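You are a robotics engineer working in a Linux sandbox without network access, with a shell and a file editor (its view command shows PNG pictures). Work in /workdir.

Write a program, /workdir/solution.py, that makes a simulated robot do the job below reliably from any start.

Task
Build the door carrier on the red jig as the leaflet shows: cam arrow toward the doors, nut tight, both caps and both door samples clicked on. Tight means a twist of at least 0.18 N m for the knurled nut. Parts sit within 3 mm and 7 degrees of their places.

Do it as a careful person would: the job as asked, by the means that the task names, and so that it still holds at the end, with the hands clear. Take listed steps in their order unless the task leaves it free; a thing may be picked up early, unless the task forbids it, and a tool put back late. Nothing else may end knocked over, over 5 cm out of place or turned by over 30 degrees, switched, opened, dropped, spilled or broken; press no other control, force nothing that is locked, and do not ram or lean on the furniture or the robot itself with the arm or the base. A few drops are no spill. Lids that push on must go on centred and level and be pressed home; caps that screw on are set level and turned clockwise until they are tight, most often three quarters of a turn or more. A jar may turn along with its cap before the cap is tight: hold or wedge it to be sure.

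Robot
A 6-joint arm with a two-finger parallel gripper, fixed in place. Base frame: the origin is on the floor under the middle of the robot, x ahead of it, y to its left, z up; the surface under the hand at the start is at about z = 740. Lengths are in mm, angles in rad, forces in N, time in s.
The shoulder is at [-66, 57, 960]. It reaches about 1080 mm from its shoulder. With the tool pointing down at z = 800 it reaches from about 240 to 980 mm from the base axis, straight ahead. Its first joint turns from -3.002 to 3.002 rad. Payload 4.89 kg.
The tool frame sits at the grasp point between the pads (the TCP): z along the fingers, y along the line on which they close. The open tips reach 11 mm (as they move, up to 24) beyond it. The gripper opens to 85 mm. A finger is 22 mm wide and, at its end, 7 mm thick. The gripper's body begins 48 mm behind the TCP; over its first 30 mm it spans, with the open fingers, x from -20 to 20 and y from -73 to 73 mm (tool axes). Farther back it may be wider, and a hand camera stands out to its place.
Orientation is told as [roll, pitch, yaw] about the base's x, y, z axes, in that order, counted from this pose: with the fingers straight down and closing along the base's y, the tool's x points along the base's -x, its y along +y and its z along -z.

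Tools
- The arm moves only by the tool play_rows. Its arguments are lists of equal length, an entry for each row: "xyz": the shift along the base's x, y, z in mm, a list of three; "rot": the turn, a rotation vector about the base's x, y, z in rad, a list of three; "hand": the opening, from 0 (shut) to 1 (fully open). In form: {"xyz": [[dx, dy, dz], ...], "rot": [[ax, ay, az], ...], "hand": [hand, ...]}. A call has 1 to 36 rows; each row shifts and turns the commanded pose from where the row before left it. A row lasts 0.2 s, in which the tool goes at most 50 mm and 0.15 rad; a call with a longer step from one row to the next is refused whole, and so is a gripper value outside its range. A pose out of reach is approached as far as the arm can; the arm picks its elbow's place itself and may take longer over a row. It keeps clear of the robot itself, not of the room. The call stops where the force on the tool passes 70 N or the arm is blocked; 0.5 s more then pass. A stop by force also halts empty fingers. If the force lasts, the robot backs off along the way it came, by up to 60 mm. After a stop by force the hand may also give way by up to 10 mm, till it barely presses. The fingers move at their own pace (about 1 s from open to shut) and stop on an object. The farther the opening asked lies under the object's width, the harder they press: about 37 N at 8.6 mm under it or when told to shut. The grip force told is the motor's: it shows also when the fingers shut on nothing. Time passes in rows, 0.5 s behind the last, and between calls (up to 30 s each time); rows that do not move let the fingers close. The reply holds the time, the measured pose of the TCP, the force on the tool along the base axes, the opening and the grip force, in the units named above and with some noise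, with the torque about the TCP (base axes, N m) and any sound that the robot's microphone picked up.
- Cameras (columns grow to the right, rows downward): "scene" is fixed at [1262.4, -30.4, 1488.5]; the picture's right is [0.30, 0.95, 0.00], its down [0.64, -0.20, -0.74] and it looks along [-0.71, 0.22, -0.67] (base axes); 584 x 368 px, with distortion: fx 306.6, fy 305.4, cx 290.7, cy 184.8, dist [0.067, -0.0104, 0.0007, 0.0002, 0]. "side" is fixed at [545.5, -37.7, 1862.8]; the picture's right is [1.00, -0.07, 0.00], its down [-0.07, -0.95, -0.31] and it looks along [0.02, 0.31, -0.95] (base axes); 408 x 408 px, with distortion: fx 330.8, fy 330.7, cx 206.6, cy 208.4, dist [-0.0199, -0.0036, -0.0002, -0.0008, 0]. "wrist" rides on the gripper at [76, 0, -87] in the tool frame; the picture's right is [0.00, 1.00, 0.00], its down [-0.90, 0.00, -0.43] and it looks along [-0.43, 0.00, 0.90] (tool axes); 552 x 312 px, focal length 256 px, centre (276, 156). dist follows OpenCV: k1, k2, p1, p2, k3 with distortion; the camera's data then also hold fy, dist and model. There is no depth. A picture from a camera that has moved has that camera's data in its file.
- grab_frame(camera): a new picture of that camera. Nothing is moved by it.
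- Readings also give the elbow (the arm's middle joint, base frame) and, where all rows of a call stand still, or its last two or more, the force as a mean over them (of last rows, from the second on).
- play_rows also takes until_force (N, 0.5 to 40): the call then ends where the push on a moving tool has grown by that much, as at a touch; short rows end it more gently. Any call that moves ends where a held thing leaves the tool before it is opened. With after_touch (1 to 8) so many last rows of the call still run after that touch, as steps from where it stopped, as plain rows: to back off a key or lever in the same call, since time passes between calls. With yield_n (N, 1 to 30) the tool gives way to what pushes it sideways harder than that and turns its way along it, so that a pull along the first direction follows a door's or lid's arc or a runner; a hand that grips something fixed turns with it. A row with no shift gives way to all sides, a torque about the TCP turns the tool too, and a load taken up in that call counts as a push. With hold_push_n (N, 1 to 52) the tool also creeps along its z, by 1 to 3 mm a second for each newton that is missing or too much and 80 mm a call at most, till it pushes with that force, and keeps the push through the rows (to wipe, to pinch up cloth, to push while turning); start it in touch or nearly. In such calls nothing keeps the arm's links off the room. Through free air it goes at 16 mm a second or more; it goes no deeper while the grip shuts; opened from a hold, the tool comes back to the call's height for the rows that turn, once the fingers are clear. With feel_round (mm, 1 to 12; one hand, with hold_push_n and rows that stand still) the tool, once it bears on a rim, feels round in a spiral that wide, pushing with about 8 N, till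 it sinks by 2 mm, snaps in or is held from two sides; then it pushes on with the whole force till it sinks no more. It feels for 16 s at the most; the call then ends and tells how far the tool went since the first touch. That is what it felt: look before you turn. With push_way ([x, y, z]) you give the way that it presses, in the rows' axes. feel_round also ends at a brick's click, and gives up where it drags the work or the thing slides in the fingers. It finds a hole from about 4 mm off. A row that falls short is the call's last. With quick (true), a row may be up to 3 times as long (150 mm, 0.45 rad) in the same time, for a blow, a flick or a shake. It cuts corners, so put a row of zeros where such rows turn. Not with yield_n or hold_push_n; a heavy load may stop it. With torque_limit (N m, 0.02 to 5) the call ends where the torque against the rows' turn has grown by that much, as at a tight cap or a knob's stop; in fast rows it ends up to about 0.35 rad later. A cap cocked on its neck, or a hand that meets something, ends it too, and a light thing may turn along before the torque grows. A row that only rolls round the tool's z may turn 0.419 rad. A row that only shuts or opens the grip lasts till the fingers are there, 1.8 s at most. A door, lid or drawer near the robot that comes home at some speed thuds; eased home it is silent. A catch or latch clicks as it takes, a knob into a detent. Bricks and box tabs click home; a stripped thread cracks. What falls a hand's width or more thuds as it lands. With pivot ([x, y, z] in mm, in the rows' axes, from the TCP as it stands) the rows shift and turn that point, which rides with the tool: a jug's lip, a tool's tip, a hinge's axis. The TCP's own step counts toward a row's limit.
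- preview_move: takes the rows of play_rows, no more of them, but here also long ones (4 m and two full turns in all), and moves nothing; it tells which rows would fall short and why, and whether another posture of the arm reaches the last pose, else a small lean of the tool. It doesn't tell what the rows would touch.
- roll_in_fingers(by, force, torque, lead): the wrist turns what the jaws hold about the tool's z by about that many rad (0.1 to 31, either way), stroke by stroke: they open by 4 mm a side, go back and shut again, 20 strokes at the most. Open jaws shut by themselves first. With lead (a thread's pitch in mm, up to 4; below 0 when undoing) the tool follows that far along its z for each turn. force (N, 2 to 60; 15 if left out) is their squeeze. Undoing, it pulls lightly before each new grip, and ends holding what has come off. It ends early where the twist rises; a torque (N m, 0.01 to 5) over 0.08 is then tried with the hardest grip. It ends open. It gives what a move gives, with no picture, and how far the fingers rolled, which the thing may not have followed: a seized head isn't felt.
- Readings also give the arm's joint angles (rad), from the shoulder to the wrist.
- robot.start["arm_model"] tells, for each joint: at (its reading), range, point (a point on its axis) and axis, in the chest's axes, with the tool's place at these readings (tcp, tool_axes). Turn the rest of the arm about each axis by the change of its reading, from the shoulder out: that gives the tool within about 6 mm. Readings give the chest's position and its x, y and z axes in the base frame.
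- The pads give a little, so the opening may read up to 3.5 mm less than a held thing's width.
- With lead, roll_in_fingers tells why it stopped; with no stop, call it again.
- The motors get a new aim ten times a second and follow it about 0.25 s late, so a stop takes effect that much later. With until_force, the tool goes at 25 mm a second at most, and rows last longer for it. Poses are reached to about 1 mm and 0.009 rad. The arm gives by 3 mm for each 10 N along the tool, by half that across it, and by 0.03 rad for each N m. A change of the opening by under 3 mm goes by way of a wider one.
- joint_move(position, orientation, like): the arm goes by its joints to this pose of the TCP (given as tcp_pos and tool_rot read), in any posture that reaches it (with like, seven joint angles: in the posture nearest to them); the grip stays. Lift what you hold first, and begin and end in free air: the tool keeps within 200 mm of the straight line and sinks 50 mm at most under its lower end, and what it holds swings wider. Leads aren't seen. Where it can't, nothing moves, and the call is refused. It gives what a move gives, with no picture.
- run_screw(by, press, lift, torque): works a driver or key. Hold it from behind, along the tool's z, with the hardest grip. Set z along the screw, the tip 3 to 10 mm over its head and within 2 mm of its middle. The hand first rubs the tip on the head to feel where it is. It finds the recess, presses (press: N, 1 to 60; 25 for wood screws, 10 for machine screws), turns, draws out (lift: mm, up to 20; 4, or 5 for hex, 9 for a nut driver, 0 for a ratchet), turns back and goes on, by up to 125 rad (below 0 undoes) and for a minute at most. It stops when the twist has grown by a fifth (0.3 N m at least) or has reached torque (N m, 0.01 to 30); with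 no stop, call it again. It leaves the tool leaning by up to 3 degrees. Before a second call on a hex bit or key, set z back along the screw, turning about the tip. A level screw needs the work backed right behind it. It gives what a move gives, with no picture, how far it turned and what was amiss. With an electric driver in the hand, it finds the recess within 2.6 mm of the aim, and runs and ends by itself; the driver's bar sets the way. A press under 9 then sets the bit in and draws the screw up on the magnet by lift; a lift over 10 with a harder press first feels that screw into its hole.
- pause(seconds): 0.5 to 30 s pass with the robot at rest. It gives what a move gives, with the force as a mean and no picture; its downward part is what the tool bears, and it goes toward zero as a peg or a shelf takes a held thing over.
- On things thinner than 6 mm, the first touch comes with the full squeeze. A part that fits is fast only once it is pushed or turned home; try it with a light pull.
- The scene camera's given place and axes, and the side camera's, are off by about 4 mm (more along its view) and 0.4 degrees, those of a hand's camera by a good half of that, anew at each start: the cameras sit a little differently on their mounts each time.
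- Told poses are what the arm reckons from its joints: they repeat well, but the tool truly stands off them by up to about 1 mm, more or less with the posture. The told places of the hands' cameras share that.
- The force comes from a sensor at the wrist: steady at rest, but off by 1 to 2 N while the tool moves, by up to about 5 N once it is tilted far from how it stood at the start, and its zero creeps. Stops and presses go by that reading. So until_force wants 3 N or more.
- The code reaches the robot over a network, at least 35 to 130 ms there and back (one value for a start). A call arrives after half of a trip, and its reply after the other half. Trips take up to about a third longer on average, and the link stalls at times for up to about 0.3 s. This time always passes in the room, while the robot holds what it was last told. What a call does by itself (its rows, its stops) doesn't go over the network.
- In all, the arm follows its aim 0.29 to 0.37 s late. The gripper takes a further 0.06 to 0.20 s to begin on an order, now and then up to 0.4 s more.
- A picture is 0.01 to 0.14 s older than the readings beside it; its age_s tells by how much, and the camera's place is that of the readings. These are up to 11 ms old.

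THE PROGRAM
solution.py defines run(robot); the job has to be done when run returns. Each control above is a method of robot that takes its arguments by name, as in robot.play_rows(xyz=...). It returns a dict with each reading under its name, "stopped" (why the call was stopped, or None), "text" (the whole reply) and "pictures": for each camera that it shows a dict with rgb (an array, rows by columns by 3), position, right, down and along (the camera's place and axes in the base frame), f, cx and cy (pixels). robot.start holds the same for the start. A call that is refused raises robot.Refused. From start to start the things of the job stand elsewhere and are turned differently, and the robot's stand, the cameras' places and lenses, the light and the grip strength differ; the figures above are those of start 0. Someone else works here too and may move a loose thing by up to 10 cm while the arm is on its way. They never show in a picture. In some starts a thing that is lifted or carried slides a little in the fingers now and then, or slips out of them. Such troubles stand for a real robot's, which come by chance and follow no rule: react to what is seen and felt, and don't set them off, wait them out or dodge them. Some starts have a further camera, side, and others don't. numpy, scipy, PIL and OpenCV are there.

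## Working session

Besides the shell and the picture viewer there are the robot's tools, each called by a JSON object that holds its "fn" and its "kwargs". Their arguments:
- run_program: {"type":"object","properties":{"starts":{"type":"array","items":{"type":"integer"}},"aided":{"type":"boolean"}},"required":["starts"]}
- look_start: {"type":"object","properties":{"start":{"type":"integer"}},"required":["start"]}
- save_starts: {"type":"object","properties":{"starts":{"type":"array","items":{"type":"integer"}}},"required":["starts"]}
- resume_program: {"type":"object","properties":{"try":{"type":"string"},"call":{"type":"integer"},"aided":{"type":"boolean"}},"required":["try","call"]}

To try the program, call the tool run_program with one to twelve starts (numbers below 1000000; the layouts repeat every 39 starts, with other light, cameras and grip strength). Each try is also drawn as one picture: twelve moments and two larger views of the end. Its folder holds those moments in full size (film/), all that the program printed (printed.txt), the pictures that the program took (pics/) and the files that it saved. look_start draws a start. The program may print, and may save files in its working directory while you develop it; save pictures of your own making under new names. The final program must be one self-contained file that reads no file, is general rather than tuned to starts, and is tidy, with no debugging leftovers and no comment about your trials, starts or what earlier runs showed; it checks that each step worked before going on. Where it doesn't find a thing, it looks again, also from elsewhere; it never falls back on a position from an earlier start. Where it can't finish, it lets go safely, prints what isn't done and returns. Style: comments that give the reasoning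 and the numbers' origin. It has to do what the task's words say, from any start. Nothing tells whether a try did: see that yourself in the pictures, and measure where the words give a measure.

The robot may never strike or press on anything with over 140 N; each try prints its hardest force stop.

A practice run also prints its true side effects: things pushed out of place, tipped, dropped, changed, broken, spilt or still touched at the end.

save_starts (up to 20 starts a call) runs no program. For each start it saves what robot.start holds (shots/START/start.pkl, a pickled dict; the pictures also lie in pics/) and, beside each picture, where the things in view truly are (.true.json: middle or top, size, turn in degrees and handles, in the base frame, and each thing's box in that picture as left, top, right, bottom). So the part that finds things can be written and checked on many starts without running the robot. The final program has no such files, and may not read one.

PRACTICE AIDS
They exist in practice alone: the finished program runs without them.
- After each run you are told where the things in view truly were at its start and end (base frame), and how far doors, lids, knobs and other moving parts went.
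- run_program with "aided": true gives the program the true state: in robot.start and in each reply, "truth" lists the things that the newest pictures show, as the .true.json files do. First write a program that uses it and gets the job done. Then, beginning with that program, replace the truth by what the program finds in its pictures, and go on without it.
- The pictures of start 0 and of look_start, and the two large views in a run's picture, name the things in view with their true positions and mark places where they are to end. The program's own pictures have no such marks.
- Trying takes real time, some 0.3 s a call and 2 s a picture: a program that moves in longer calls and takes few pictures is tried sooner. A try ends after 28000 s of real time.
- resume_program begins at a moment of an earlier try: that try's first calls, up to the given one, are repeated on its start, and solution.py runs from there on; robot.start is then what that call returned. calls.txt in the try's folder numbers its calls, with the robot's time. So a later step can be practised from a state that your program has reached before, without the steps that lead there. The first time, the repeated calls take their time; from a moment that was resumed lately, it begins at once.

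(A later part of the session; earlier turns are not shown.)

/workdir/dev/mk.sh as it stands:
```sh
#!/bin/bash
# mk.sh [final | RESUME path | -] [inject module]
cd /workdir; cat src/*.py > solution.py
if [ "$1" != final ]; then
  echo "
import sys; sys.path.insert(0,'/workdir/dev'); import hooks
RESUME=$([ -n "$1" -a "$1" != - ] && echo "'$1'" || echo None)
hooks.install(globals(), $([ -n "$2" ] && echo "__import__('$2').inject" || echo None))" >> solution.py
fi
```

```bash
cd /workdir; cat src/e_find.py src/f_scout.py
```

```text
# ======================================================================================
# Finding things: colour tells where to try, outlines which way round, edges the exact pose
# ======================================================================================

def open_pixels(view, world, but):
    """Where a new thing could show: over the table, and behind neither the hand nor a known thing."""
    covered = np.zeros(view.rgb.shape[:2], np.uint8)
    for shape, T in view.screens + world.screens(*but):
        raised = [s for s in shape.solids if shape.radius < 150 or s[..., 2].max() > 15]  # slabs bear things
        covered |= view.mask(raised + [JIG_LABEL] * (shape is SHAPES["jig"]), T)
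    return (cv2.dilate(covered, disc(2)) == 0) & (view.rgb.max(2) > 0)


class Evidence:
    """Where some views show one colour, drawn on level grids as if seen from above."""

    def __init__(self, world, views, colour, but=()):
        self.world, self.views, self.maps = world, views, []
        for view in views:
            known = open_pixels(view, world, but)
            if colour in ("grey", "dark", "wood"):  # beyond the table's edge, the room has these colours
                rows, columns = np.indices(known.shape)
                known &= world.top[world.cells(view.on_level(np.dstack([columns, rows]), world.table))] > 8
            self.maps.append(np.dstack([view.tones[colour] * known, known]).astype(np.float32))

    def plans(self, centre, cells, cell):
        """Grid points (rows along y), and for each view the grids "shows the colour" and "shows at all"."""
        steps = np.arange(-cells, cells + 1) * cell
        points = centre + np.stack([*np.meshgrid(steps, steps), np.zeros((len(steps),) * 2)], -1)
        return points, np.array([cv2.split(cv2.remap(m, v.project(points).astype(np.float32), None, cv2.INTER_LINEAR))
                                 for v, m in zip(self.views, self.maps)])

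    def blobs(self, centre, reach, radius, count):
        """The likeliest middles, best first, of patches of about that radius on the table."""
        cell = np.clip(radius / 5, 3, 8)
        points, plans = self.plans(centre, int(reach / cell), cell)
        coloured, known = plans.sum(0)
        plan = coloured / (known + 0.3) * (self.world.top[self.world.cells(points)] > -10)
        patch = (cv2.GaussianBlur(plan, (0, 0), 0.6 * radius / cell)
                 - 0.8 * cv2.GaussianBlur(plan, (0, 0), 1.5 * radius / cell))
        peaks = (patch >= ndimage.maximum_filter(patch, int(1.4 * radius / cell) | 1)) & (patch > 0.04)
        return points[peaks][np.argsort(-patch[peaks])[:count]]

    @staticmethod
    def stencil(kind, T, eye, centre, cells, cell):
        """A thing's coloured outline on a grid as seen from the eye, and a rim round it, each summing to 1."""
        def outline(solids):
            rays = [apply(T, s.reshape(-1, 3)) - eye for s in solids]
            on_grid = [eye + r * (centre[2] - eye[2]) / np.minimum(r[:, 2:], -1) for r in rays]
            return painted((2 * cells + 1,) * 2, [(p - centre)[:, :2] / cell + cells for p in on_grid])
        solids = SHAPES[kind].solids
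        inner = outline(solids) > outline(solids[1:2] if kind in ("jig", "damper") else [])  # plate and rod are grey
        rim = cv2.dilate(inner.astype(np.uint8), disc(4)) > inner
        return [(m / max(m.sum(), 1)).astype(np.float32) for m in (inner, rim)]

    def match(self, kind, T):
        """Near 1 where the views show just this outline in this colour, 0 where they show none of it."""
        return self.search(kind, [T], 0)[0][0]

    def search(self, kind, poses, reach):
        """(match, pose), best first, for some poses, each shifted level by up to `reach` to suit best."""
        shape = SHAPES[kind]
        centre = np.mean([apply(T, shape.middle) for T in poses], axis=0)
        pixel = min(np.linalg.norm(v.eye - centre) / v.f for v in self.views)
        cell = np.clip(max(shape.radius / 22, 1.2 * pixel), 0.8, 6)
        own, free = int(1.5 * shape.radius / cell) + 5, int(reach / cell)
        shown = [(v, p) for v, p in zip(self.views, self.plans(centre, own + free, cell)[1]) if p[1].mean() > 0.1]
        found = []
        for T in poses if shown else ():
            votes, voters = 0, 0.3
            for view, (coloured, known) in shown:
                inner, rim = self.stencil(kind, T, view.eye, centre, own, cell)
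                votes += cv2.matchTemplate(coloured, inner - 0.7 * rim, cv2.TM_CCORR)
                voters += cv2.matchTemplate(known, inner, cv2.TM_CCORR)
            _, best, _, (x, y) = cv2.minMaxLoc(votes / voters)
            found.append((best, shifted(T, np.array([x - free, y - free, 0]) * cell)))
        return sorted(found, key=lambda f: -f[0]) or [(0.0, poses[0])]


def alike(kind, A, B, mm, angle):
    shape = SHAPES[kind]
    along = abs(A[:3, 2] @ B[:3, 2]) if kind in TWO_FACED else A[:3, 2] @ B[:3, 2]
    turned = np.arccos(np.clip(along, -1, 1)) if kind in ROUND else np.linalg.norm(rotvec(A @ inv(B)))
    return np.linalg.norm(apply(A, shape.centre) - apply(B, shape.centre)) < mm and turned < angle


def poses_at(kind, x, y, level, coarse=False):
    """The thing in each of its rests and at all yaws. From afar, a small part's rests all look alike."""
    shape = SHAPES[kind]
    step = 6 if shape.radius > 150 else 10 if shape.radius > 60 else 15
    return [shape.lying(flat(0, 0, 0, yaw) @ rest, x, y, level) for rest in rests(kind)[:1 if coarse and shape.radius < 40 else None]
            for yaw in rad(np.arange(0, 1 if kind in ROUND and abs(rest[2, 2]) > 0.9 else 360, step * (1 + coarse)))]


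def distinct(kind, found, count, mm=10, angle=rad(35)):
    kept = []
    for match, T in sorted(found, key=lambda f: -f[0]):
        if len(kept) < count and not any(alike(kind, T, other, mm, angle) for _, other in kept):
            kept.append((match, T))
    return kept


def find_table(world, overviews, pictures):
    """Set the table's outline and the cameras' casts. Returns views of the fixed cameras' pictures,
    or None if the overviews show no table.

    In the hand camera's overviews the table is the bluest eighth. The fixed cameras also
    see the robot's blue caps, so they learn the table's colour where the overviews show it.
    """
    def largest_patch(views):
        points, plans = Evidence(world, views, "table").plans(np.r_[world.kinematics.foot[:2], world.table], 150, 10)
        labels, _ = ndimage.label(ndimage.binary_opening(plans[:, 0].max(0) > 0.6))
        return points[labels == 1 + np.bincount(labels.ravel(), minlength=2)[1:].argmax()]

    seen = np.concatenate([chroma(v.rgb)[::3, ::3].reshape(-1, 2) for v in overviews])
    overviews[0].camera.learn_cast(seen[np.argsort(seen[:, 0] - seen[:, 1])[:len(seen) // 8]])
    near_part, fixed = largest_patch(overviews), []
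    if len(near_part) < 2000:  # under 0.2 square metres
        return None
    for view in map(View, pictures):
        x, y = view.project(near_part[view.sees(near_part)]).astype(int).T
        if len(x) > 300:
            view.camera.learn_cast(chroma(view.rgb)[y, x])
            fixed.append(view)
    world.set_outline(largest_patch(overviews + fixed))
    return fixed


def find_large(world, views, kind, centre, reach, but=()):
    """The best fit near a centre of the jig, a board or the leaflet, which stand level on the table."""
    shape, best = SHAPES[kind], Fit(None, 0.0, 0)
    evidence = Evidence(world, views, COLOUR_OF[kind], but)
    for x, y, _ in evidence.blobs(np.r_[centre[:2], world.table + shape.middle[2] * (kind != "jig")], reach, 130, 3):
        if any(COLOUR_OF[t.kind] == COLOUR_OF[kind] and np.hypot(*(t.middle[:2] - (x, y))) < 200
               for t in world.things if t not in but):
            continue
        for match, T in distinct(kind, evidence.search(kind, poses_at(kind, x, y, world.table), 110), 3, 30, rad(15)):
            result = fit(shape, T, views, [8, 8, 0, 0, 0, 0.05], world.screens(*but))
            if match > 0.15 and result.score * result.count > best.score * best.count:
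                best = result
        if best.score > 0.5:
            break
    return best.T if best.score > 0.33 else None


def board_load(side):
    """The kinds that a board has seats for, with their poses on it."""
    return [("arm", flat(-79 * side, 54.7, 44, rad(-90))), ("door", flat(60.8 * side, 94.8, 12, rad(90 * side))),
            (f"{SIDES[side]} holder", flat(67.5 * side + 1.5, -125, 12, rad(90)))]


def identify_board(world, views, T):
    """A board's slab looks the same either way round; what stands in its seats tells them apart."""
    evidence = Evidence(world, views, "grey")
    options = [(sum(evidence.search(kind, [T @ turn @ seat], 6)[0][0] for kind, seat in board_load(side)), side, k, turn)
               for side in SIDES for k, turn in enumerate((np.eye(4), flat(0, 0, 0, np.pi)))]
    _, side, _, turn = max(options)
    return side, T @ turn


def support_levels(world, x, y, radius):
    """Heights of the level faces (table, boards, the jig's base) within `radius` of a place."""
    levels = {world.table}
    for thing in world.all("jig", *BOARDS):
        slab, (normals, offsets) = thing.shape.solids[0], thing.shape.faces[0]
        outside = (normals[:-2] @ apply(inv(thing.T), (x, y, 0)) - offsets[:-2]).max()
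        if outside < radius:
            levels.add(world.table + slab[1, 0, 2])
        if outside < -radius:
            levels.discard(world.table)
    return sorted(levels)


def candidates(world, evidence, kind, x, y, reach, coarse=False):
    """(match, pose) of a part in each way of lying near a place, on a face that is there to bear it."""
    shape, found = SHAPES[kind], []
    for level in support_levels(world, x, y, shape.radius + reach):
        found += [(match, T) for match, T in evidence.search(kind, poses_at(kind, x, y, level, coarse), reach)
                  if level in support_levels(world, *apply(T, shape.middle)[:2], shape.radius / 2)]
    return found


def tipped(world, kind, T):
    """Poses like T, but leaning on something, toward all sides."""
    shape = SHAPES[kind]
    x, y, _ = apply(T, shape.centre)
    level = support_levels(world, x, y, shape.radius)[0]
    angles = (19, 38, 57) if shape.radius < 25 else (13, 26) if shape.radius < 60 else (10,)
    return [shape.lying(pose(turn=np.r_[axis, 0]) @ T, x, y, level)
            for angle in angles for axis in circle(rad(angle), n=8 if angle < 20 else 12)]


def locate(world, views, kind, x, y, reach, but=()):
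    """The best fit of a loose part near a place, in whatever way it lies, or None.

    Its .match tells how well its colour suits, its .lead by what factor it beats other ways of lying.
    """
    shape, others = SHAPES[kind], world.screens(*but)
    evidence = Evidence(world, views, COLOUR_OF[kind], but)
    fits = []

    def attempt(T, level):
        sigma = [2, 2, 0, 0, 0, 0.1] if level else [1.5, 1.5, 2, 0.12, 0.12, 0.12]
        result = fit(shape, T, views, sigma, others, pivot=shape.centre)
        result.level, result.match = level, evidence.match(kind, result.T)
        # Edges that show speak for a pose, missing ones against it. A free fit always finds a few more.
        result.rating = max(result.count * (result.score - 0.3), 1) * result.match * (1 if level else 0.85)
        if kind == "damper":  # only its low rod tells which side is up
            rod_points = apply(result.T, np.linspace((28, 0, 4.8), (37, 0, 4.8), 8))
            result.rating *= 1 + np.mean([v.tone_at("grey", rod_points) for v in views])
        fits.append(result)
        fits.sort(key=lambda f: -f.rating)

    found = candidates(world, evidence, kind, x, y, reach)
    lying = [f for rest in rests(kind) for f in distinct(kind, [f for f in found if f[1][2, :3] @ rest[2, :3] > 0.99], 3, 6)]
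    lying.sort(key=lambda f: -f[0])
    leaning = [f for _, T in lying[:3] + [f for f in lying[3:] if tilt_of(f[1]) < 0.1][:2]
               for f in evidence.search(kind, tipped(world, kind, T), 8)]
    least = 0.7 * max([match for match, _ in lying + leaning] + [0.15])
    for match, T in lying:
        if match > least:
            attempt(T, True)
    for T in [f.T for f in fits[:2]] + [T for match, T in distinct(kind, leaning, 6, 4, rad(22)) if match > least]:
        attempt(T, False)
    if not fits:
        return None
    for result in fits[:2]:
        attempt(result.T, result.level)
    best = next((f for f in fits if f.level and alike(kind, f.T, fits[0].T, 2.5, rad(7))), fits[0])
    best.lead = fits[0].rating / max([f.rating for f in fits if not alike(kind, f.T, best.T, 6, rad(25))] + [1e-3])
    if kind in TWO_FACED and best.T[2, 2] < 0:
        best.T = best.T @ pose(2 * shape.centre, X * np.pi)
    return best


def spot(world, views, kind, centre, reach, but=()):
    """Rough poses, likeliest first, of loose parts of a kind that the world does not know yet."""
    evidence = Evidence(world, views, COLOUR_OF[kind], but)
    size = np.sort(np.ptp(SHAPES[kind].corners, axis=0))
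    found = []
    for x, y, _ in evidence.blobs(np.r_[centre[:2], world.table + 12], reach, np.sqrt(size[1] * size[2]) / 2, 6):
        found += candidates(world, evidence, kind, x, y, 8 + size[2] / 4, coarse=True)
    found = [(match + 0.5 * fit(SHAPES[kind], T, views, [2, 2, 0, 0, 0, 0.15], world.screens(*but)).score, T)
             for match, T in distinct(kind, found, 5, 0.8 * size[1:].mean(), 2 * np.pi) if match > 0.18]
    return [T for rating, T in sorted(found, key=lambda f: -f[0]) if rating > 0.35]


def refit(world, thing, views, sigma, **how):
    """Fit a known thing anew near its pose. A round one keeps its spin, which no picture shows."""
    result = fit(thing.shape, thing.T, views, sigma, world.screens(thing), **how)
    if thing.kind in ROUND:
        result.T[:3, :3] = (pose(turn=turn_between(thing.T[:3, 2], result.T[:3, 2])) @ thing.T)[:3, :3]
    return result


class Scout:
    """Moves the hand camera about to find the things, and again when one is not where it was."""

    def __init__(self, hand):
        self.hand, self.world = hand, hand.world
        self.jig = None
        self.views = []  # wide views that still hold true
        self.refuted = []  # (kind, place) of likenesses that a close look did not bear out

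    def survey(self):
        """Find the table, the jig, the leaflet and the boards, and the parts in the boards' seats."""
        world, pictures = self.world, self.hand.robot.start["pictures"]
        red = Evidence(world, [View(p) for p in pictures.values()], "red").blobs(Z * world.table, 1100, 130, 1)
        for centre in [*red, *[apply(flat(0, 0, world.table, rad(a)), 650 * X) for a in (0, 70, -70, 130, -130)]]:
            self.views = self.overviews(centre)
            fixed = find_table(world, self.views, [p for name, p in pictures.items() if name != "wrist"])
            T = None if fixed is None else find_large(world, self.views, "jig", centre, 700)
            if T is not None:
                break
        else:
            raise Trouble("the jig is nowhere to be seen")
        self.jig = Thing("jig", T)
        world.things.append(self.jig)
        world.things.append(Thing("leaflet", self.find_large("leaflet", self.jig.middle, 600, also=fixed)))
        self.calibrate()
        for _ in BOARDS:
            side, T = identify_board(world, self.views, self.find_large("right board", self.jig.middle, 600))
            world.things += [Thing(f"{SIDES[side]} board", T)] + [Thing(kind, T @ seat) for kind, seat in board_load(side)]
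        for board in world.all(*BOARDS):
            heading = np.arctan2(*(self.jig.middle - board.middle)[1::-1])
            views = self.views[:3] + self.look(board.middle, 340, rad(20), heading, board)
            world.move(board, refit(world, board, views, [2, 2, 0, 0, 0, 0.01]).T)
            for part in world.riders(board):
                seen = refit(world, part, views, [2, 2, 0, 0, 0, 0.03])
                part.T, part.doubtful = seen.T, seen.score < 0.3

    def overviews(self, centre):
        """Three pictures from 390 mm up, above the leaflet's top, that take in 1.2 m of table."""
        foot, views = self.world.kinematics.foot, []
        out, bearing = np.linalg.norm((centre - foot)[:2]), np.arctan2(*(centre - foot)[1::-1])
        for side in (-1, 0, 1)[::1 if np.cross(centre - foot, self.hand.T[:3, 3] - foot)[2] < 0 else -1]:
            turned = flat(*foot[:2], self.world.table + 390, bearing + side * np.arctan(350 / out))
            self.hand.go(turned @ pose(X * np.clip(np.hypot(out, 300 * side) - 170, 380, 800), DOWN), FULL_OPENING)
            views.append(self.hand.picture())
        return views

    def look(self, *how):
        """Add a wide view. Returns it in a list, which is empty if there was no pose to take it from."""
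        taken = [view for view in [self.hand.look_at(*how)] if view]
        self.views += taken
        return taken

    def calibrate(self):
        """Correct the hand camera's mount on the jig, seen from four sides."""
        jig, camera = self.jig, self.hand.camera
        for _ in range(3):
            bearing, views = np.arctan2(jig.T[1, 3], jig.T[0, 3]), []
            for heading, distance in ((-135, 230), (-45, 170), (45, 230), (135, 170)):
                views += self.look(apply(jig.T, (0, -20, 100)), distance, rad(25), bearing + rad(heading), jig)
                if views and refit(self.world, jig, views[-1:], [4, 4, 3, 0, 0, 0.01]).score < 0.42:
                    break
            else:
                T = calibrate(jig.shape, jig.T, views)
                if min(fit(jig.shape, T, [v], [1, 1, 1, 0, 0, 0]).score for v in views) > 0.45:
                    jig.T = T
                    return
            camera.mount = np.eye(4)
            self.views = self.overviews(jig.middle)
            self.refind(jig)
        raise Trouble("the jig does not look as it should")

    def scan(self, centre, distance, count):
        """Yield the views at hand, then one new view after another of what is least seen near the centre."""
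        world, steps = self.world, np.arange(-800, 801, 25.0)
        points = np.r_[centre[:2], world.table + 18] + np.stack([*np.meshgrid(steps, steps), np.zeros((len(steps),) * 2)], -1)
        useful = (world.top[world.cells(points)] > 0) & (np.linalg.norm((points - world.kinematics.foot)[..., :2], axis=2) < 1150)
        unseen = useful * (np.exp(-np.linalg.norm((points - centre)[..., :2], axis=2) / 150) + 0.01)
        views = list(self.views)
        for _ in range(count):
            if views:
                yield views
            for view in views:
                near = useful & (np.linalg.norm(points - view.eye, axis=2) < 1.5 * distance)
                unseen[near] *= 1 - 0.3 * view.sees(points[near]) - 0.6 * view.sees(points[near], world.screens())
            target = points[np.unravel_index(ndimage.gaussian_filter(unseen, 2.5).argmax(), unseen.shape)]
            near = np.linalg.norm(points - target, axis=2) < 0.4 * distance

            def gain(way):
                eye = apply(self.hand.stance(target, way[1], way[0], distance), HAND_CAMERA[:3, 3])
                hidden_there = np.any([shape.hides(T, eye, points[near]) for shape, T in world.screens()], axis=0)
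                return (unseen[near] @ ~hidden_there) * (1 - 0.1 * way[0])
            tilt, heading = max(itertools.product(rad([12, 38, 50]), rad(np.arange(0, 360, 45))), key=gain)
            views = self.look(target, distance, tilt, heading)
            unseen[near] *= 0.7
        if views:
            yield views

    def find_large(self, kind, centre, reach, but=(), also=()):
        for _ in self.scan(centre, 480, 5):
            T = find_large(self.world, [*self.views, *also], kind, centre, reach, but)
            if T is not None:
                return T
        raise Trouble(f"the {kind} is nowhere to be seen")

    def refind(self, thing):
        """Measure the jig or a board anew, which may have been moved. Returns whether it was."""
        world, before = self.world, thing.T
        self.look(thing.middle, 350, rad(12), None, thing)
        T = self.find_large(thing.kind, thing.middle, 250, [thing, *world.riders(thing), self.hand.held])
        if thing.kind in BOARDS and T[:3, 0] @ before[:3, 0] < 0:
            T = T @ flat(0, 0, 0, np.pi)
        options = []
        for T in (before, T):
            world.move(thing, T)
            options.append(refit(world, thing, self.views, [2, 2, 0, 0, 0, 0.015]))
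        world.move(thing, max(options, key=lambda f: f.score).T)
        return np.abs(apply(thing.T, thing.shape.corners) - apply(before, thing.shape.corners)).max() > 4

    def refresh(self, place):
        """Forget the old views, and measure the jig and the boards near a place anew."""
        self.views, self.refuted = [], []
        near = [t for t in self.world.all("jig", *BOARDS) if np.linalg.norm((t.middle - place)[:2]) < t.shape.radius + 80]
        return any([self.refind(thing) for thing in sorted(near, key=lambda t: np.linalg.norm(t.middle - place))])

    def inspect(self, thing):
        """Measure a loose part from close by, from more sides while in doubt. Returns whether it is there."""
        views, found = [], None
        for distance, tilt in ((170, 25), (150, 38), (150, 50), (170, 50)):
            # The later views face what tells the ways of lying apart: a round part's end, another's flank.
            telling = thing.T[:3, 2] if thing.kind in ROUND else np.cross(Z, thing.T[:3, 0])
            heading = np.arctan2(telling[1], telling[0]) + np.pi * len(views) if len(views) > 1 else None
            view = self.hand.look_at(thing.middle, distance * max(1, thing.shape.radius / 65), rad(tilt), heading, thing, views)
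            if view is None:
                break
            views.append(view)
            x, y, _ = apply(thing.T, thing.shape.centre)
            found = locate(self.world, views, thing.kind, x, y, 14 if found else 26, [thing])
            if not found or found.match < 0.2:
                return False
            thing.T, thing.level = found.T, found.level
            if len(views) > 1 and (found.lead > 1.4 or found.score < 0.35):
                break
        thing.doubtful = not (found and found.score > 0.42 and found.match > 0.3)
        return not thing.doubtful

    def find_part(self, kind, centre):
        """Find one more loose part of a kind, searching outward from a centre."""
        for views in self.scan(centre, 300, 18):
            for T in spot(self.world, views, kind, centre, 900):
                thing = Thing(kind, T)
                if any(k == kind and np.linalg.norm(place - thing.middle) < 20 for k, place in self.refuted):
                    continue
                self.refuted.append((kind, thing.middle))
                self.world.things.append(thing)
                thing.doubtful = True
                if self.inspect(thing):
                    return
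                self.world.things.remove(thing)
        raise Trouble(f"a {kind} is nowhere to be seen")

    def find_parts(self, centre):
        """Measure the doubtful parts again and find those that are missing."""
        for thing in self.world.loose():
            if thing.doubtful and not self.inspect(thing):
                self.world.things.remove(thing)
        for kind, count in PARTS.items():
            for _ in range(count - len(self.world.all(kind))):
                self.find_part(kind, centre)
```

```bash
cd /workdir; cat src/g_grasp.py src/h_steps.py
```

```text
# ======================================================================================
# Choosing how to hold a part
# ======================================================================================

def holder_handles(side):
    return [(Y, 44.8, [(28, -6.5 * side, 14), (40, -6.5 * side, 14), (16, -6.5 * side, 14)], 0),
            (Z, 27.0, [(25, 0, 13.5), (25, -8 * side, 13.5), (25, 8 * side, 13.5)], 0)]


# Opposite faces to grip: closing axis, width, points between them (the best first), and a
# cost for a poorer hold. A door is held by its panel: fingers on its block would meet the
# holder before the click. A damper's highest point serves where it lies against a board's edge.
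HANDLES = {
    "arm": [(Y, 36.0, [(90, 0, -8.5), (64, 0, 0.7), (150, 0, -15.7)], 0),
            (unit(np.array([22, 0, 62.2])), 11.8, [(90, 0, -8.5), (90, 10, -8.5), (90, -10, -8.5)], 0)],
    "left holder": holder_handles(-1),
    "right holder": holder_handles(1),
    "door": [(Y, 22.4, [(25.5, -6.6, 88), (-25.5, -6.6, 88)], 0), (X, 25.0, [(0, 15, 86.5)], 1),
             (Y, 17.8, [(47, -8.9, 88), (-47, -8.9, 88), (48, -8.9, 50), (-48, -8.9, 50), (0, -8.9, 12)], 0)],
    "damper": [(Y, 14.0, [(0, 0, 13), (0, 0, 9), (12, 0, 13), (-12, 0, 13), (0, 0, 15.4)], 0), (Z, 18.0, [(0, 0, 9)], 0),
               (X, 50.0, [(0, 3.5, 13.5), (0, -3.5, 13.5), (0, 0, 15.4)], 0.5)],
    "cam": [(flat(0, 0, 0, rad(turn))[:3, 1], 56.0, [(0, 0, 6), (0, 0, 8)], 0) for turn in (0, 15, -15, 30, -30)]
           + [(Z, 12.0, [(-18, 0, 6), (0, 18, 6), (0, -18, 6)], 0), (X, 69.2, [(6.6, 0, 6), (6.6, 0, 8)], 2)],
    "nut": [(Y, 33.0, [(0, 0, 7.5), (0, 0, 10)], 0)],
    "bush": [(Y, 26.0, [(0, 0, 4), (0, 0, 5.3)], 0)],
    "cap": [(Y, 20.0, [(0, 0, 7), (0, 0, 9.5)], 0)],
}
STAND_OFF = 45.0  # mm back along the fingers, where the hand looks once more
PUSH_GAP, PUSH_OPENING = 7.0, 55.0  # where the fingers come down to push the jig; they fit between its arms


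class Grasp:
    """The tool's pose G in the part's frame. `depth`: how far the tips reach past the point."""

    def __init__(self, kind, R, width, point, depth, offset=0.0, cost=0.0):
        self.kind, self.width = kind, width
        self.G = pose(point + R @ (offset, 0, depth - tip_reach(width)), R)
        self.tips = apply(self.G, [(x, side * (width / 2 + y), tip_reach(width)) for x in (-11, 11) for y in (0, 11) for side in SIDES])
        self.cost = cost + 2.5 / depth + (offset / 9) ** 2

    def clear(self):
        """Whether the hand gets there and shuts without meeting the rest of the part."""
        shape = SHAPES[self.kind]
        points = np.abs(apply(inv(self.G), np.r_[shape.skin, shape.points]) + (0, 0, 500)) - (0, 0, 500)
        return not any(((points[:, 0] < max(-low[0], high[0]) + 1) & (points[:, 1] > low[1]) & (points[:, 1] < high[1] + 1)
                        & (points[:, 2] < high[2] + 1)).any() for low, high in hand_boxes(self.width + 12, self.width + 1.6))


@functools.lru_cache(None)
def grasps(kind):
    """For each way of turning the tool round the part, the grasps with that turn, best first."""
    groups = []
    for closing, width, points, cost in HANDLES[kind]:
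        first = unit(np.cross(closing, np.cross(closing, Z if abs(closing[2]) < 0.9 else Y)))
        for angle, sign in itertools.product(rad(np.arange(0, 360, 15)), (1, -1)):
            approach = apply(pose(turn=closing * angle), first)
            R = np.array([np.cross(sign * closing, approach), sign * closing, approach]).T
            groups.append(sorted((Grasp(kind, R, width, np.array(point, float), depth, offset, cost + 0.4 * rank)
                                  for rank, point in enumerate(points) for depth in (2, 2.7, 3.5, 5, 8, 10)
                                  for offset in (0, 4, -4, 8, -8)), key=lambda g: g.cost))
    return groups


def lean_of(T):
    return np.arccos(np.clip(-T[2, 2], -1, 1))


def gap_between(shape, T, other):
    """About how far a shape at T is from another thing; below zero they overlap."""
    points = np.r_[shape.corners, shape.skin[::3]]
    return -other.shape.depth_inside(apply(inv(other.T) @ T, points)).max()


def spins(kind, T, step=15):
    return [T @ flat(0, 0, 0, a) for a in rad(np.arange(0, 360 if kind in ROUND else 1, step))]


@functools.lru_cache(None)
def comes_to_rest(kind, up):
    """Which direction of a part points up in the end, if it is let go with `up` pointing up."""
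    shape, up = SHAPES[kind], unit(np.array(up))
    for _ in range(60):
        near = np.r_[[up], apply(pose(turn=turn_between(Z, up)), unit(ring(circle(0.05, n=12), 1)))]
        heights = ((shape.centre - shape.corners) @ near.T).max(0)
        if heights.min() > heights[0] - 0.05:
            break
        up = near[heights.argmin()]
    return up


class Visit:
    """How the hand gets to a pose and away: how wide it opens, and the free pose it starts from."""

    def __init__(self, cost, T, opening, outside):
        self.cost, self.T, self.opening, self.outside = cost, T, opening, outside


Plan = collections.namedtuple("Plan", "cost thing grasp pick place")


class Planner:
    """Chooses the grasp for a part, so that it suits both where it lies and where it is to go."""

    def __init__(self, hand):
        self.hand, self.world, self.kinematics = hand, hand.world, hand.kinematics

    def visit(self, thing, T, width, margins):
        """The best Visit to the tool pose T, opening by one of the margins on each side, or None."""
        def gap(shift, enough):
            return self.world.clearance(shifted(T, shift), boxes, [thing], enough)

        if not self.kinematics.reaches(T, 2):
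            return None
        back, best = -T[:3, 2], None
        for k, margin in enumerate(margins):
            opening = min(width + 2 * margin, FULL_OPENING)
            boxes = hand_boxes(opening, width)
            if best and best.cost < 0.5 * k or gap(0 * Z, 1) < 0.5:
                continue
            beside = min(gap(shift + 4 * Z, 4) for shift in (0 * Z, 15 * back, 30 * back))
            for far in (STAND_OFF, 110) if beside > 0.5 else ():
                if (self.kinematics.reaches(shifted(T, far * back), 2) and self.kinematics.reaches(shifted(T, far * back + 25 * Z))
                        and min(gap(far * back + up * Z, 4) for up in (0, 40, 90)) > 3):
                    cost = 0.5 * k + 0.5 * (4 - beside) + (far > STAND_OFF)
                    if not best or cost < best.cost:
                        best = Visit(cost, T, opening, shifted(T, far * back))
                    break
        return best

    def choose(self, thing, turns, place):
        """The cheapest Plan, or None.

        turns(G): the cost of ending with the tool turned so in the part's frame, None if it can't.
        place(grasp): the Visit at the far end, or None.
        """
        floor = max(thing.shape.lowest(thing.T), self.world.table)
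        now = self.kinematics.lean_and_spin(self.hand.aim)[3]
        options, placed = [], {}
        around = [t for t in self.world.things if t is not thing and gap_between(thing.shape, thing.T, t) < 30]

        def tips_fit(T, grasp):
            tips = apply(T, grasp.tips)
            return tips[:, 2].min() > floor + 1 and all(t.shape.depth_inside(apply(inv(t.T), tips)).max() < -0.5 for t in around)

        for group in grasps(thing.kind):
            ends = [(T, T @ group[0].G) for T in spins(thing.kind, thing.T)]
            ends = [(T, A) for T, A in ends if lean_of(A) < rad(64) and self.kinematics.reaches(A, -8)]
            far_cost = turns(group[0].G) if ends else None
            for T, A in ends if far_cost is not None else ():
                cost = far_cost + 2.2 * lean_of(A) ** 2 + 0.08 * abs(self.kinematics.lean_and_spin(A)[3] - now)
                cost += 3 * any(np.linalg.norm(rotvec(A @ inv(B))) < rad(20) for B in thing.shunned)
                options.append((cost, T, group))
        best = None
        for cost, T, group in sorted(options, key=lambda o: o[0])[:260]:
            tried = 0
            for grasp in group:
                if tried == 3 or best and cost + grasp.cost > best.cost:
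                    break
                if placed.get(grasp, True) is None or not tips_fit(T, grasp) or not grasp.clear:
                    continue
                if grasp not in placed:
                    placed[grasp] = place(grasp)
                if placed[grasp]:
                    tried += 1
                    pick = self.visit(thing, T @ grasp.G, grasp.width, (6.5, 3.5))
                    if pick and (not best or cost + grasp.cost + pick.cost + placed[grasp].cost < best.cost):
                        best = Plan(cost + grasp.cost + pick.cost + placed[grasp].cost, thing, grasp, pick, placed[grasp])
        return best

    def seat_visit(self, thing, step, G, width):
        """The best Visit that puts the part, held as G says, into its seat. Sets .seat on it."""
        best, foot = None, self.kinematics.foot
        ways = [(S, S @ G) for S in spins(thing.kind, step.seat(), 22.5)]
        ways = [(S, B, 0.1 * abs(self.kinematics.solve(B)[2])) for S, B in ways
                if self.kinematics.reaches(shifted(B, -step.way() * (step.entry + 22)))]
        for S, B, cost in sorted(ways, key=lambda w: w[2]):
            visit = self.visit(thing, B, width, (4, 2.5)) if not best or cost < best.cost else None
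            if visit and (not best or visit.cost + cost < best.cost):
                best, visit.cost, visit.seat = visit, visit.cost + cost, S
        return best

    def direct(self, thing, step):
        """A grasp that takes the part straight to its seat."""
        def turns(G):
            lean = lean_of(G)
            reached = lean < rad(47) and any(self.kinematics.reaches(S @ G, -8) for S in spins(thing.kind, step.seat(), 45))
            return 4 * lean ** 2 if reached else None

        def place(grasp):
            if grasp.tips[:, 2].min() >= step.floor:
                return self.seat_visit(thing, step, grasp.G, grasp.width)
        return self.choose(thing, turns, place)

    def free_spots(self, thing):
        """Places on the table with room round them, in easy reach, the roomiest and nearest first."""
        world = self.world
        free = (world.heights([0], [thing], world.reserved)[0] <= world.table) & (world.top > 0)
        room = world.CELL * cv2.distanceTransform(ndimage.binary_opening(free, disc(3)).astype(np.uint8), cv2.DIST_L2, 5)
        xy = world.CORNER + world.CELL * np.argwhere(room > thing.shape.radius + 12)
        out = np.linalg.norm(xy - self.kinematics.foot[:2], axis=1)
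        rating = (np.minimum(room[world.cells(xy)], thing.shape.radius + 85) - 0.05 * np.linalg.norm(xy - thing.middle[:2], axis=1)
                  - np.maximum(np.abs(out - 600) - 170, 0))
        spots = []
        while len(spots) < 5 and len(xy):
            spots.append(xy[rating.argmax()])
            far = np.linalg.norm(xy - spots[-1], axis=1) > 90
            xy, rating = xy[far], rating[far]
        return spots

    def tipping(self, kind, G):
        """(cost, lean) at which to let go of a part, so that it comes to lie as upright as can be."""
        options = []
        for lean in rad(np.arange(-52.5, 53, 7.5)):
            up = (G @ inv(pose(turn=Y * lean) @ pose(turn=DOWN)))[:3, 2]
            end = comes_to_rest(kind, tuple(up.round(3)))
            fall = turn_between(end, up)
            farther = apply(pose(turn=unit(fall) * rad(10)), up)  # it must still get there from 10 degrees farther off
            stable = any(rest[2, :3] @ end > 0.99 or kind in ROUND and abs(np.arcsin(rest[2, 2]) - np.arcsin(end[2])) < 0.14
                         for rest in rests(kind)) or kind in TWO_FACED and end[2] < -0.99
            if stable and (np.linalg.norm(fall) < rad(8) or comes_to_rest(kind, tuple(farther.round(3))) @ end > 0.95):
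                left = np.arccos(np.clip(abs(end[2]) if kind in TWO_FACED else end[2], -1, 1))
                options.append((3 * max(left - 0.2, 0) + 2.5 * fall @ fall + 2 * lean ** 2, lean))
        return min(options, default=(None, None))

    def table_visit(self, thing, G, width, lean, spots):
        """The best Visit that lays the part, held as G says, on a free spot."""
        best = None
        for k, (x, y) in enumerate(spots):
            for yaw in rad(np.arange(0, 360, 30)):
                R = flat(0, 0, 0, yaw) @ pose(turn=Y * lean) @ pose(turn=DOWN) @ inv(G)
                B = thing.shape.lying(R, x, y, self.world.table) @ G
                lacking = self.world.table + 1 - apply(B, [(11, 0, tip_reach(width)), (-11, 0, tip_reach(width))])[:, 2].min()
                cost = 0.15 * k + 0.1 * abs(self.kinematics.solve(B)[2]) + 0.3 * max(lacking, 0)
                if lacking < 4 and (not best or cost < best.cost):
                    visit = self.visit(thing, shifted(B, Z * max(lacking, 0)), width, (5,))
                    if visit and (not best or visit.cost + cost < best.cost):
                        best, visit.cost = visit, visit.cost + cost
            if best and best.cost < 0.15 * k + 0.6:
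                break
        return best

    def by_way_of_table(self, thing):
        """A grasp that lays the part down elsewhere, more upright than it is if it isn't."""
        spots = self.free_spots(thing)
        tipping = functools.lru_cache(None)(lambda R: self.tipping(thing.kind, pose(turn=np.reshape(R, (3, 3)))))

        def place(grasp):
            return self.table_visit(thing, grasp.G, grasp.width, tipping(tuple(grasp.G[:3, :3].flat))[1], spots)
        return self.choose(thing, lambda G: tipping(tuple(G[:3, :3].flat))[0], place)

    def pick_cost(self, thing, among):
        """How hard the part would be to pick up at all, if only these other things stood about."""
        present, self.world.things = self.world.things, among
        plan = self.choose(thing, lambda G: 0.0, lambda grasp: Visit(0.0, None, None, None))
        self.world.things = present
        return plan.cost if plan else np.inf

    def blockers(self, thing):
        """Loose neighbours without which the part could be picked up, the most hindering first."""
        near = [t for t in self.world.loose() if t is not thing and gap_between(thing.shape, thing.T, t) < 150]
        costs = [self.pick_cost(thing, [t for t in self.world.things if t is not other]) for other in near]
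        return [near[k] for k in np.argsort(costs) if costs[k] < np.inf]

    def walled_in(self, thing, steps, T):
        """Whether a loose part would be in the way, or hard to get at, by the time that it is due.

        T is where the jig will stand, `steps` are those still to do.
        """
        due = max(k for k, step in enumerate(steps) if step.kind == thing.kind)
        jig = self.world.all("jig")[0]
        future = [Thing("jig", T)] + [Thing(s.kind, T @ s.on_jig) for s in steps[:due] if s.kind != thing.kind]
        future += [Thing(t.kind, T @ inv(jig.T) @ t.T) for t in self.world.things if t.built]
        gap = min(gap_between(thing.shape, thing.T, t) for t in future)
        if gap > 100:
            return False
        left = [t for t in self.world.things if t.kind in (*BOARDS, "leaflet")]
        left += self.world.loose(*[s.kind for s in steps[due:]])
        cost = self.pick_cost(thing, left + future)
        return gap < 5 and T is not jig.T or cost > 3 and cost > 2 + min(self.pick_cost(thing, self.world.things), 1e3)

    def crowding(self, steps, T):
        """How badly the parts at the arms' ends would lack room or reach, with the jig at T."""
        cost = 0.0
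        for step in steps:
            if np.linalg.norm(step.on_jig[:2, 3]) > 100:
                shape, S = SHAPES[step.kind], T @ step.on_jig
                start = S @ pose(-step.along * (step.entry + 6))
                cost += max(0, *[7 - gap_between(shape, at, t) for at in (S, start) for t in self.world.all("leaflet", *BOARDS)])
                turns = sorted((group[0].G for group in grasps(step.kind)), key=lean_of)
                lean = next((lean_of(G) for G in turns if lean_of(G) < rad(47) for spun in spins(step.kind, S, 45)
                             if all(self.kinematics.reaches(shifted(spun @ G, by), 4) for by in (0 * Z, (start - S)[:3, 3] + 30 * Z))), np.pi)
                cost += 12 * max(lean - rad(16), 0)
        return cost

    def push(self, steps):
        """The shift of the jig that gives the steps room, if the first needs any, and the hand's pose for it.

        The fingers push side by side on the front edge of the jig's plate, either side of its
        centre of mass, so that it slides backward without turning.
        """
        world, jig, boxes = self.world, self.world.all("jig")[0], hand_boxes(PUSH_OPENING)
        if self.crowding(steps[:1], jig.T) < 1:
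            return None
        starts = []
        for lean, yaw in itertools.product(rad([0, -10, -20, 10]), rad([-90, 90])):
            A = pose(turn=X * lean) @ flat(0, 0, 0, yaw) @ pose(turn=DOWN)
            tips = apply(A, [(x, 0, tip_reach(PUSH_OPENING)) for x in (-11, 11)])
            A = jig.T @ shifted(A, (0, -75.2 - PUSH_GAP - tips[:, 1].max(), 88 - tips[:, 2].min()))
            if all(self.kinematics.reaches(B, 2) and world.clearance(B, boxes) > 1.5 for B in (A, shifted(A, 50 * Z))):
                starts.append(A)
        best, least = None, self.crowding(steps, jig.T) - 0.5
        for distance in range(15, 110, 15) if starts else ():
            shift = distance * jig.T[:3, 1]
            T = shifted(jig.T, shift)
            if (min(gap_between(jig.shape, T, t) for t in world.all("leaflet", *BOARDS)) < 4
                    or world.top[world.cells(apply(T, jig.shape.solids[0][0]))].min() < 0):
                break
            cost = self.crowding(steps, T) + distance / 30
            if cost < least:
                best, least = (shift, starts[0]), cost
        return best


# ======================================================================================
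# The leaflet's steps
# ======================================================================================

class Step:
    """One part to put on.

    base: the step whose part carries the seat; place: the seat in that part's frame;
    entry: how far before the seat the part first meets something; along: the way it goes in;
    floor: the height on the part below which fingers would meet what lies round the seat.
    """

    def __init__(self, kind, name, base=None, place=None, entry=0.0, floor=-np.inf, along=-Z):
        self.kind, self.name, self.base, self.place = kind, name, base, place
        self.entry, self.floor, self.along = entry, floor, along
        self.on_jig = base.on_jig @ place if base else np.eye(4)
        self.part = None  # the thing, once it is on

    def seat(self):
        return self.base.part.T @ self.place

    def way(self):
        return self.seat()[:3, :3] @ self.along


def leaflet_steps(jig):
    """The parts in the leaflet's order. Heights follow from the stack of parts under each."""
    def pair(kind, base, place, **more):
        return {side: Step(kind.format(word), f"{word} {kind.split()[-1]}", base[side], place(side), **more)
                for side, word in SIDES.items()}

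    stand = Step("jig", "jig")
    stand.part = jig
    on_jig = dict.fromkeys(SIDES, stand)
    arms = pair("arm", on_jig, arm_seat, entry=17)
    dampers = pair("damper", on_jig, lambda side: flat(33 * side, 44.7, 100, rad(90 - 90 * side)), entry=9, floor=9.4)
    cam = Step("cam", "cam", stand, flat(0, 0, 112.8, rad(-90)), entry=26, floor=1)
    nut = Step("nut", "nut", stand, flat(0, 0, 124.8), entry=14, floor=2)
    bushes = pair("bush", arms, lambda side: flat(182, 0, -9.5), entry=46, floor=1)
    holders = pair("{} holder", arms, lambda side: flat(182, 0, -1.5, rad(-90 * side)), entry=38, floor=3)
    caps = pair("cap", arms, lambda side: flat(182, 0, 26.8), entry=10, floor=1)
    doors = pair("door", holders, lambda side: flat(85.7, 0, -74.6, rad(90)), entry=27, along=Y)
    return [*arms.values(), *dampers.values(), cam, nut, *bushes.values(), *holders.values(), *caps.values(), *doors.values()]
```

```bash
cd /workdir; cat src/i_job.py
```

```text
# ======================================================================================
# Doing the job
# ======================================================================================

class Job:
    ATTEMPTS = 8  # for each step

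    def __init__(self, robot):
        self.world = World(Kinematics(robot.start))
        self.hand = Hand(robot, self.world)
        self.scout, self.planner = Scout(self.hand), Planner(self.hand)
        self.steps = []
        self.grasp = None  # how the held part was meant to be gripped

    @property
    def to_do(self):
        return [step for step in self.steps if not step.part]

    # ---- taking a part up and laying it down

    def pick(self, plan):
        world, hand, thing, grasp, visit = self.world, self.hand, plan.thing, plan.grasp, plan.pick
        thing.T, thing.doubtful = visit.T @ inv(grasp.G), True
        hand.come_down(visit.outside, visit.opening)
        sigma = [2, 2, 0.3, 0, 0, 0.04] if thing.level else [1.5, 1.5, 0.6, 0.02, 0.02, 0.03]
        view = hand.picture()
        seen = refit(world, thing, [view], sigma, pivot=grasp.G[:3, 3])
        if seen.score < 0.35:
            raise Trouble(f"the {thing.kind} is not where it was")
        thing.T, goal = seen.T, seen.T @ grasp.G
        back = visit.outside[:3, 3] - visit.T[:3, 3]
        hand.settle(shifted(goal, back))
        blocked = hand.touch((goal - hand.T)[:3, 3], 7) and np.linalg.norm((goal - hand.T)[:3, 3]) > 2.5
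        if not blocked:
            hand.set_opening(grasp.width - 12)  # past the 8.6 mm that give the full squeeze
        if blocked or not -4.5 < hand.opening - grasp.width < 2:
            thing.shunned.append(goal)
            self.let_go(visit)
            raise Trouble(f"the fingers did not get round the {thing.kind}")
        # Shutting centres the part between the pads. A leaning one may also tip as they touch it.
        closing = hand.T[:3, 1]
        thing.T = shifted(thing.T, closing * (closing @ (hand.T - goal)[:3, 3]))
        sigma = [1, 0.3, 0.3, 0.003, 0.01, 0.02] if thing.level else [1.5, 0.3, 1, 0.01, 0.06, 0.02]
        thing.T = refit(world, thing, [hand.picture()], sigma, axes=hand.T[:3, :3], pivot=grasp.G[:3, 3]).T
        hand.held, hand.grip, hand.width, self.grasp = thing, inv(hand.T) @ thing.T, hand.opening, grasp
        boxes = hand_boxes(hand.opening)
        upward = all(world.clearance(shifted(hand.T, up * Z), boxes, [thing], 1) > 0.5 for up in (15, 35, 60, 90))
        if hand.touch(Z * (25 if upward else 4), 14):
            self.let_go(visit)
            raise Trouble(f"the {thing.kind} does not come free")
        if not upward:
            hand.line(shifted(hand.aim, back), 10)

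    def let_go(self, visit):
        """Open as far as there is room, and back out along the fingers."""
        hand = self.hand
        hand.held = None
        hand.set_opening(visit.opening)
        hand.line(shifted(hand.aim, visit.outside[:3, 3] - visit.T[:3, 3]), 12)

    def lay_down(self, visit=None):
        """Lay the held part on a free spot of the table."""
        hand, planner, thing, G = self.hand, self.planner, self.hand.held, self.grasp.G
        visit = visit or planner.table_visit(thing, G, self.grasp.width, planner.tipping(thing.kind, G)[1] or 0,
                                             planner.free_spots(thing))
        if visit is None:
            raise Trouble(f"there is no room to lay the {thing.kind} down")
        hand.come_down(shifted(visit.T, 15 * Z))
        hand.touch(-17 * Z, 5)
        self.let_go(visit)
        thing.shunned = []

    def put_aside(self, things):
        """Lay one of these parts on a free spot, or else a neighbour that keeps the hand from one.

        Returns whether it could.
        """
        planner = self.planner
        for thing in itertools.chain(things, (other for t in things for other in planner.blockers(t))):
            plan = planner.by_way_of_table(thing)
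            if plan:
                self.pick(plan)
                self.lay_down(plan.place)
                self.scout.views, self.scout.refuted = [], []
                self.scout.find_parts(thing.middle)
                return True
        return False

    def fetch(self, step):
        """Pick up a part for the step, held so that it can go to its seat."""
        for _ in range(5):
            things = self.world.loose(step.kind)
            plans = [plan for plan in (self.planner.direct(thing, step) for thing in things) if plan]
            if plans:
                return self.pick(min(plans, key=lambda p: p.cost + np.linalg.norm((p.place.T - p.pick.T)[:3, 3]) / 200))
            if not self.put_aside(things):
                break
        raise Trouble(f"no grip takes the {step.kind} to its seat")

    # ---- room for the work

    def make_room(self):
        """Slide the jig if the next part would not fit in where it stands, and move what would be walled in."""
        world, hand, jig, steps = self.world, self.hand, self.scout.jig, self.to_do
        shift, start = self.planner.push(steps) or (None, None)
        T = jig.T if shift is None else shifted(jig.T, shift)
        world.reserved = [Thing("jig", T), *[Thing(step.kind, T @ step.on_jig) for step in steps],
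                          *[Thing("door", T @ step.on_jig @ pose(-40 * Y)) for step in steps if step.kind == "door"]]
        for _ in range(4) if shift is not None or steps[0].kind == "arm" else ():
            if not self.put_aside([t for t in world.loose() if self.planner.walled_in(t, steps, T)]):
                break
        if shift is None:
            return
        hand.come_down(shifted(start, 50 * Z), PUSH_OPENING)
        if refit(world, jig, [hand.picture()], [1.5, 1.5, 0.3, 0, 0, 0.005]).score < 0.4 or hand.touch(-50 * Z, 7):
            raise Trouble("the jig is not where it was")
        stuck = hand.touch(shift + unit(shift) * (PUSH_GAP + 2), 40)  # it slides at 15 to 25 N; the arm gives by 2 mm
        world.move(jig, shifted(jig.T, (hand.T - start)[:3, 3] * (1, 1, 0) - unit(shift) * PUSH_GAP))
        hand.line(shifted(hand.aim, -unit(shift) * PUSH_GAP), 5)
        self.scout.views = []
        self.scout.refind(jig)
        if stuck:
            raise Trouble("the jig does not slide")

    # ---- putting a part on

    def check_grip(self, view):
        """Take over the held part's pose from the picture if it has slid. Returns whether it has."""
        hand, thing = self.hand, self.hand.held
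        how = dict(axes=hand.T[:3, :3], pivot=self.grasp.G[:3, 3])
        still = refit(self.world, thing, [view], [0.3, 0.3, 0.3, 0.003, 0.003, 0.003], **how)
        slid = max((refit(self.world, thing, [view], k * np.array([2, 0.15, 2, 0.004, 0.06, 0.004]), **how) for k in (1, 3)),
                   key=lambda f: f.score)
        if max(still.score, slid.score) < 0.25:
            raise Trouble(f"the {thing.kind} does not sit in the fingers as it did")
        if slid.score > 1.12 * still.score:
            thing.T, hand.grip = slid.T, inv(hand.T) @ slid.T
        return thing.T is slid.T

    def check_seat(self, step, view, least):
        """Measure the seat in the picture that shows the held part too, so that errors of the arm and
        the camera cancel. Returns whether the seat was there."""
        world, jig, base = self.world, self.scout.jig, step.base.part
        seen = refit(world, jig, [view], [1.5, 1.5, 0.3, 0, 0, 0.002], pivot=step.on_jig[:3, 3])
        if seen.count > 60 and seen.score < least:
            return False
        world.move(jig, seen.T)
        if base is not jig:  # an arm has 0.4 mm of play on its pins; a holder swivels by 3 degrees
            seen = refit(world, base, [view], [0.7, 0.7, 0.3, 0, 0, 0.03 if step.kind == "door" else 0.004],
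                         pivot=step.place[:3, 3] * (step.kind != "door"))
            base.T = seen.T
        return seen.score > least - 0.1

    def line_up(self, step):
        """Bring the held part before its seat and measure both. Returns the Visit."""
        hand, least = self.hand, 0.45
        for _ in range(4):
            visit = self.planner.seat_visit(hand.held, step, self.grasp.G, self.grasp.width)
            if visit is None:
                break
            visit.spin = inv(step.seat()) @ visit.seat
            # From 22 mm above, the camera sees the seat past the part. A door comes down before its holder.
            hand.come_down(self.aim_for(step, visit, step.entry + 6, 45 if step.kind == "door" else 16))
            view = hand.picture()
            before = hand.grip
            self.check_grip(view)
            if not self.check_seat(step, view, least):
                hand.rise(220)
                if not self.scout.refresh(self.scout.jig.middle):
                    least = 0.3
                elif self.planner.push([step]):
                    raise Trouble("the jig has been moved to where there is no room")
            elif np.linalg.norm(rotvec(hand.grip @ inv(before))) < rad(4):
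                return visit
        raise Trouble(f"the {step.kind} could not be lined up with its seat")

    def aim_for(self, step, visit, back=0.0, up=0.0):
        """The tool's pose with the held part so far before its seat."""
        return shifted(step.seat() @ visit.spin @ inv(self.hand.grip), up * Z - back * step.way())

    def short(self, step, visit):
        return (self.aim_for(step, visit) - self.hand.T)[:3, 3] @ step.way()

    def holds(self, way):
        """A light pull, 3 mm and so some 6 N: whether the part is fast."""
        hand, before = self.hand, self.hand.force
        hand.line(shifted(hand.aim, -3 * way), 1)
        pull = (hand.force - before) @ way
        hand.line(shifted(hand.aim, 3 * way), 1)
        return pull > 3.5

    def insert(self, step, visit):
        """Slide the lined-up part home, feeling round where it catches. Returns whether it got there.

        Caps and doors click at 3 N, and the jig slides at 12 N or more, hence the light pushes.
        """
        hand, way, clicks = self.hand, step.way(), step.kind in ("cap", "door")
        rest = 8.5 if step.kind == "nut" else 0.0  # where the nut meets its thread
        start = self.aim_for(step, visit, step.entry + 4)
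        if hand.line(start, 5, until_force=7):
            return False
        hand.settle(start)
        hand.heard = ""
        hand.touch(way * (step.entry + 7), 7)
        for reach in (3, 5):
            if self.short(step, visit) > rest + 3 and "snap" not in hand.heard:
                hand.play([hand.aim] * 2, hold_push_n=8 if step.kind == "door" else 10, feel_round=reach, push_way=way.tolist())
        if clicks and "snap" not in hand.heard and self.short(step, visit) < 5:
            hand.touch(way * 4, 11)
            return "snap" in hand.heard or self.holds(way)
        return self.short(step, visit) < rest + 3 or clicks and "snap" in hand.heard

    def tighten(self, step, visit):
        """Run the nut down its 1.5 mm thread until the twist is 0.25 N m, well over the 0.18 asked."""
        hand, nut = self.hand, self.hand.held
        if lean_of(hand.T) > rad(3) or np.hypot(*hand.grip[:2, 3]) > 1.5:  # the wrist must roll about the stud
            height = self.short(step, visit)
            self.let_go(visit)
            G = Grasp("nut", DOWN, self.grasp.width, 7.5 * Z, 5).G
            visit = self.planner.seat_visit(nut, step, G, self.grasp.width)
            if visit is None:
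                raise Trouble("the hand cannot get over the stud")
            visit.spin, hand.grip = inv(step.seat()) @ visit.seat, inv(G)
            hand.come_down(self.aim_for(step, visit, height + 30), visit.opening)
            if not self.check_seat(step, hand.picture(), 0.35):
                raise Trouble("the jig is not where it was")
            hand.settle(self.aim_for(step, visit, height + 30))
            hand.touch(-30 * Z, 7)
        hand.held, tight = None, False
        for _ in range(6):
            if not tight and self.short(step, visit) > -2.5:
                stopped = hand.call("roll_in_fingers", by=31, force=15, torque=0.25, lead=1.5)["stopped"]
                tight = "rose to the torque" in (stopped or "")
        short = self.short(step, visit)
        self.let_go(visit)
        if not tight or short > 3:
            raise Trouble("the nut did not run down tight")

    def seated(self, step, thing, views):
        """Whether the views show the part in its seat, well within the 3 mm and 7 degrees allowed."""
        seat = thing.T = step.seat()
        seen = refit(self.world, thing, views, [1, 1, 0.5, 0.005, 0.005, 0.02], pivot=(0, 0, 0))
        good = seen.score > 0.3 and alike(thing.kind, seen.T, seat, 2.8, rad(5))
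        if good:
            thing.T = pose((*seen.T[:2, 3], seat[2, 3]), Z * yaw_of(seen.T))
        return good

    def put_on(self, step):
        hand = self.hand
        self.make_room()
        self.fetch(step)
        thing = hand.held
        for _ in range(3):
            visit = self.line_up(step)
            if self.insert(step, visit):
                break
            if hand.line(self.aim_for(step, visit, step.entry + 8), 3, until_force=12):
                self.let_go(visit)
                raise Trouble(f"the {step.kind} is stuck short of its seat")
        else:
            raise Trouble(f"the {step.kind} does not go in")
        if step.kind == "nut":
            self.tighten(step, visit)
        else:
            self.let_go(visit)
        views = [hand.picture()]
        for _ in range(3):
            if self.seated(step, thing, views[-1:]):
                step.part, thing.built, thing.doubtful = thing, True, False
                return
            views += [view for view in [hand.look_at(thing.middle, 170, rad(30), None, thing, views)] if view]
            self.check_seat(step, views[-1], 0.3)
        raise Trouble(f"the {step.kind} is not seen in its seat")

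    # ---- the whole

    def take_stock(self):
        """After a trouble: get clear, free the hand, and find what has moved or fallen."""
        hand, place = self.hand, self.hand.T[:3, 3]
        hand.rise(200)
        self.scout.refresh(place)
        if hand.held:
            self.lay_down()
        self.scout.find_parts(place)

    def attempt(self, name, work):
        """Do a piece of work, taking stock and starting it anew after each trouble."""
        for attempt in range(self.ATTEMPTS):
            try:
                if attempt:
                    self.take_stock()
                return work()
            except Trouble as trouble:
                print(f"{name}: {trouble}")
        raise Trouble(f"the {name} did not work out in {self.ATTEMPTS} attempts")

    def build(self):
        for step in self.to_do:
            self.attempt(step.name, lambda: self.put_on(step))
            print(f"{step.name}: on")

    def run(self):
        self.scout.survey()
        self.steps = leaflet_steps(self.scout.jig)
        self.attempt("search for the parts", lambda: self.scout.find_parts(self.scout.jig.middle))
        self.build()

    def stand_clear(self):
        hand = self.hand
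        if hand.held:
            try:
                self.lay_down()
            except Trouble:
                hand.touch(Z * (self.world.table - hand.aim[2, 3]), 5)
                hand.held = None
                hand.set_opening(hand.opening + 10)
        hand.rise(330)


def run(robot):
    job = Job(robot)
    try:
        job.run()
    except Trouble as trouble:
        print(f"Giving up: {trouble}. Not done: {', '.join(step.name for step in job.to_do) or 'everything'}.")
    else:
        print("The door carrier is built.")
    job.stand_clear()
```

```bash
cd /workdir; dev/mk.sh; python -c "import ast;ast.parse(open('solution.py').read())"; tail -5 solution.py
```

```text
    job.stand_clear()

import sys; sys.path.insert(0,'/workdir/dev'); import hooks
RESUME=None
hooks.install(globals(), None)
```

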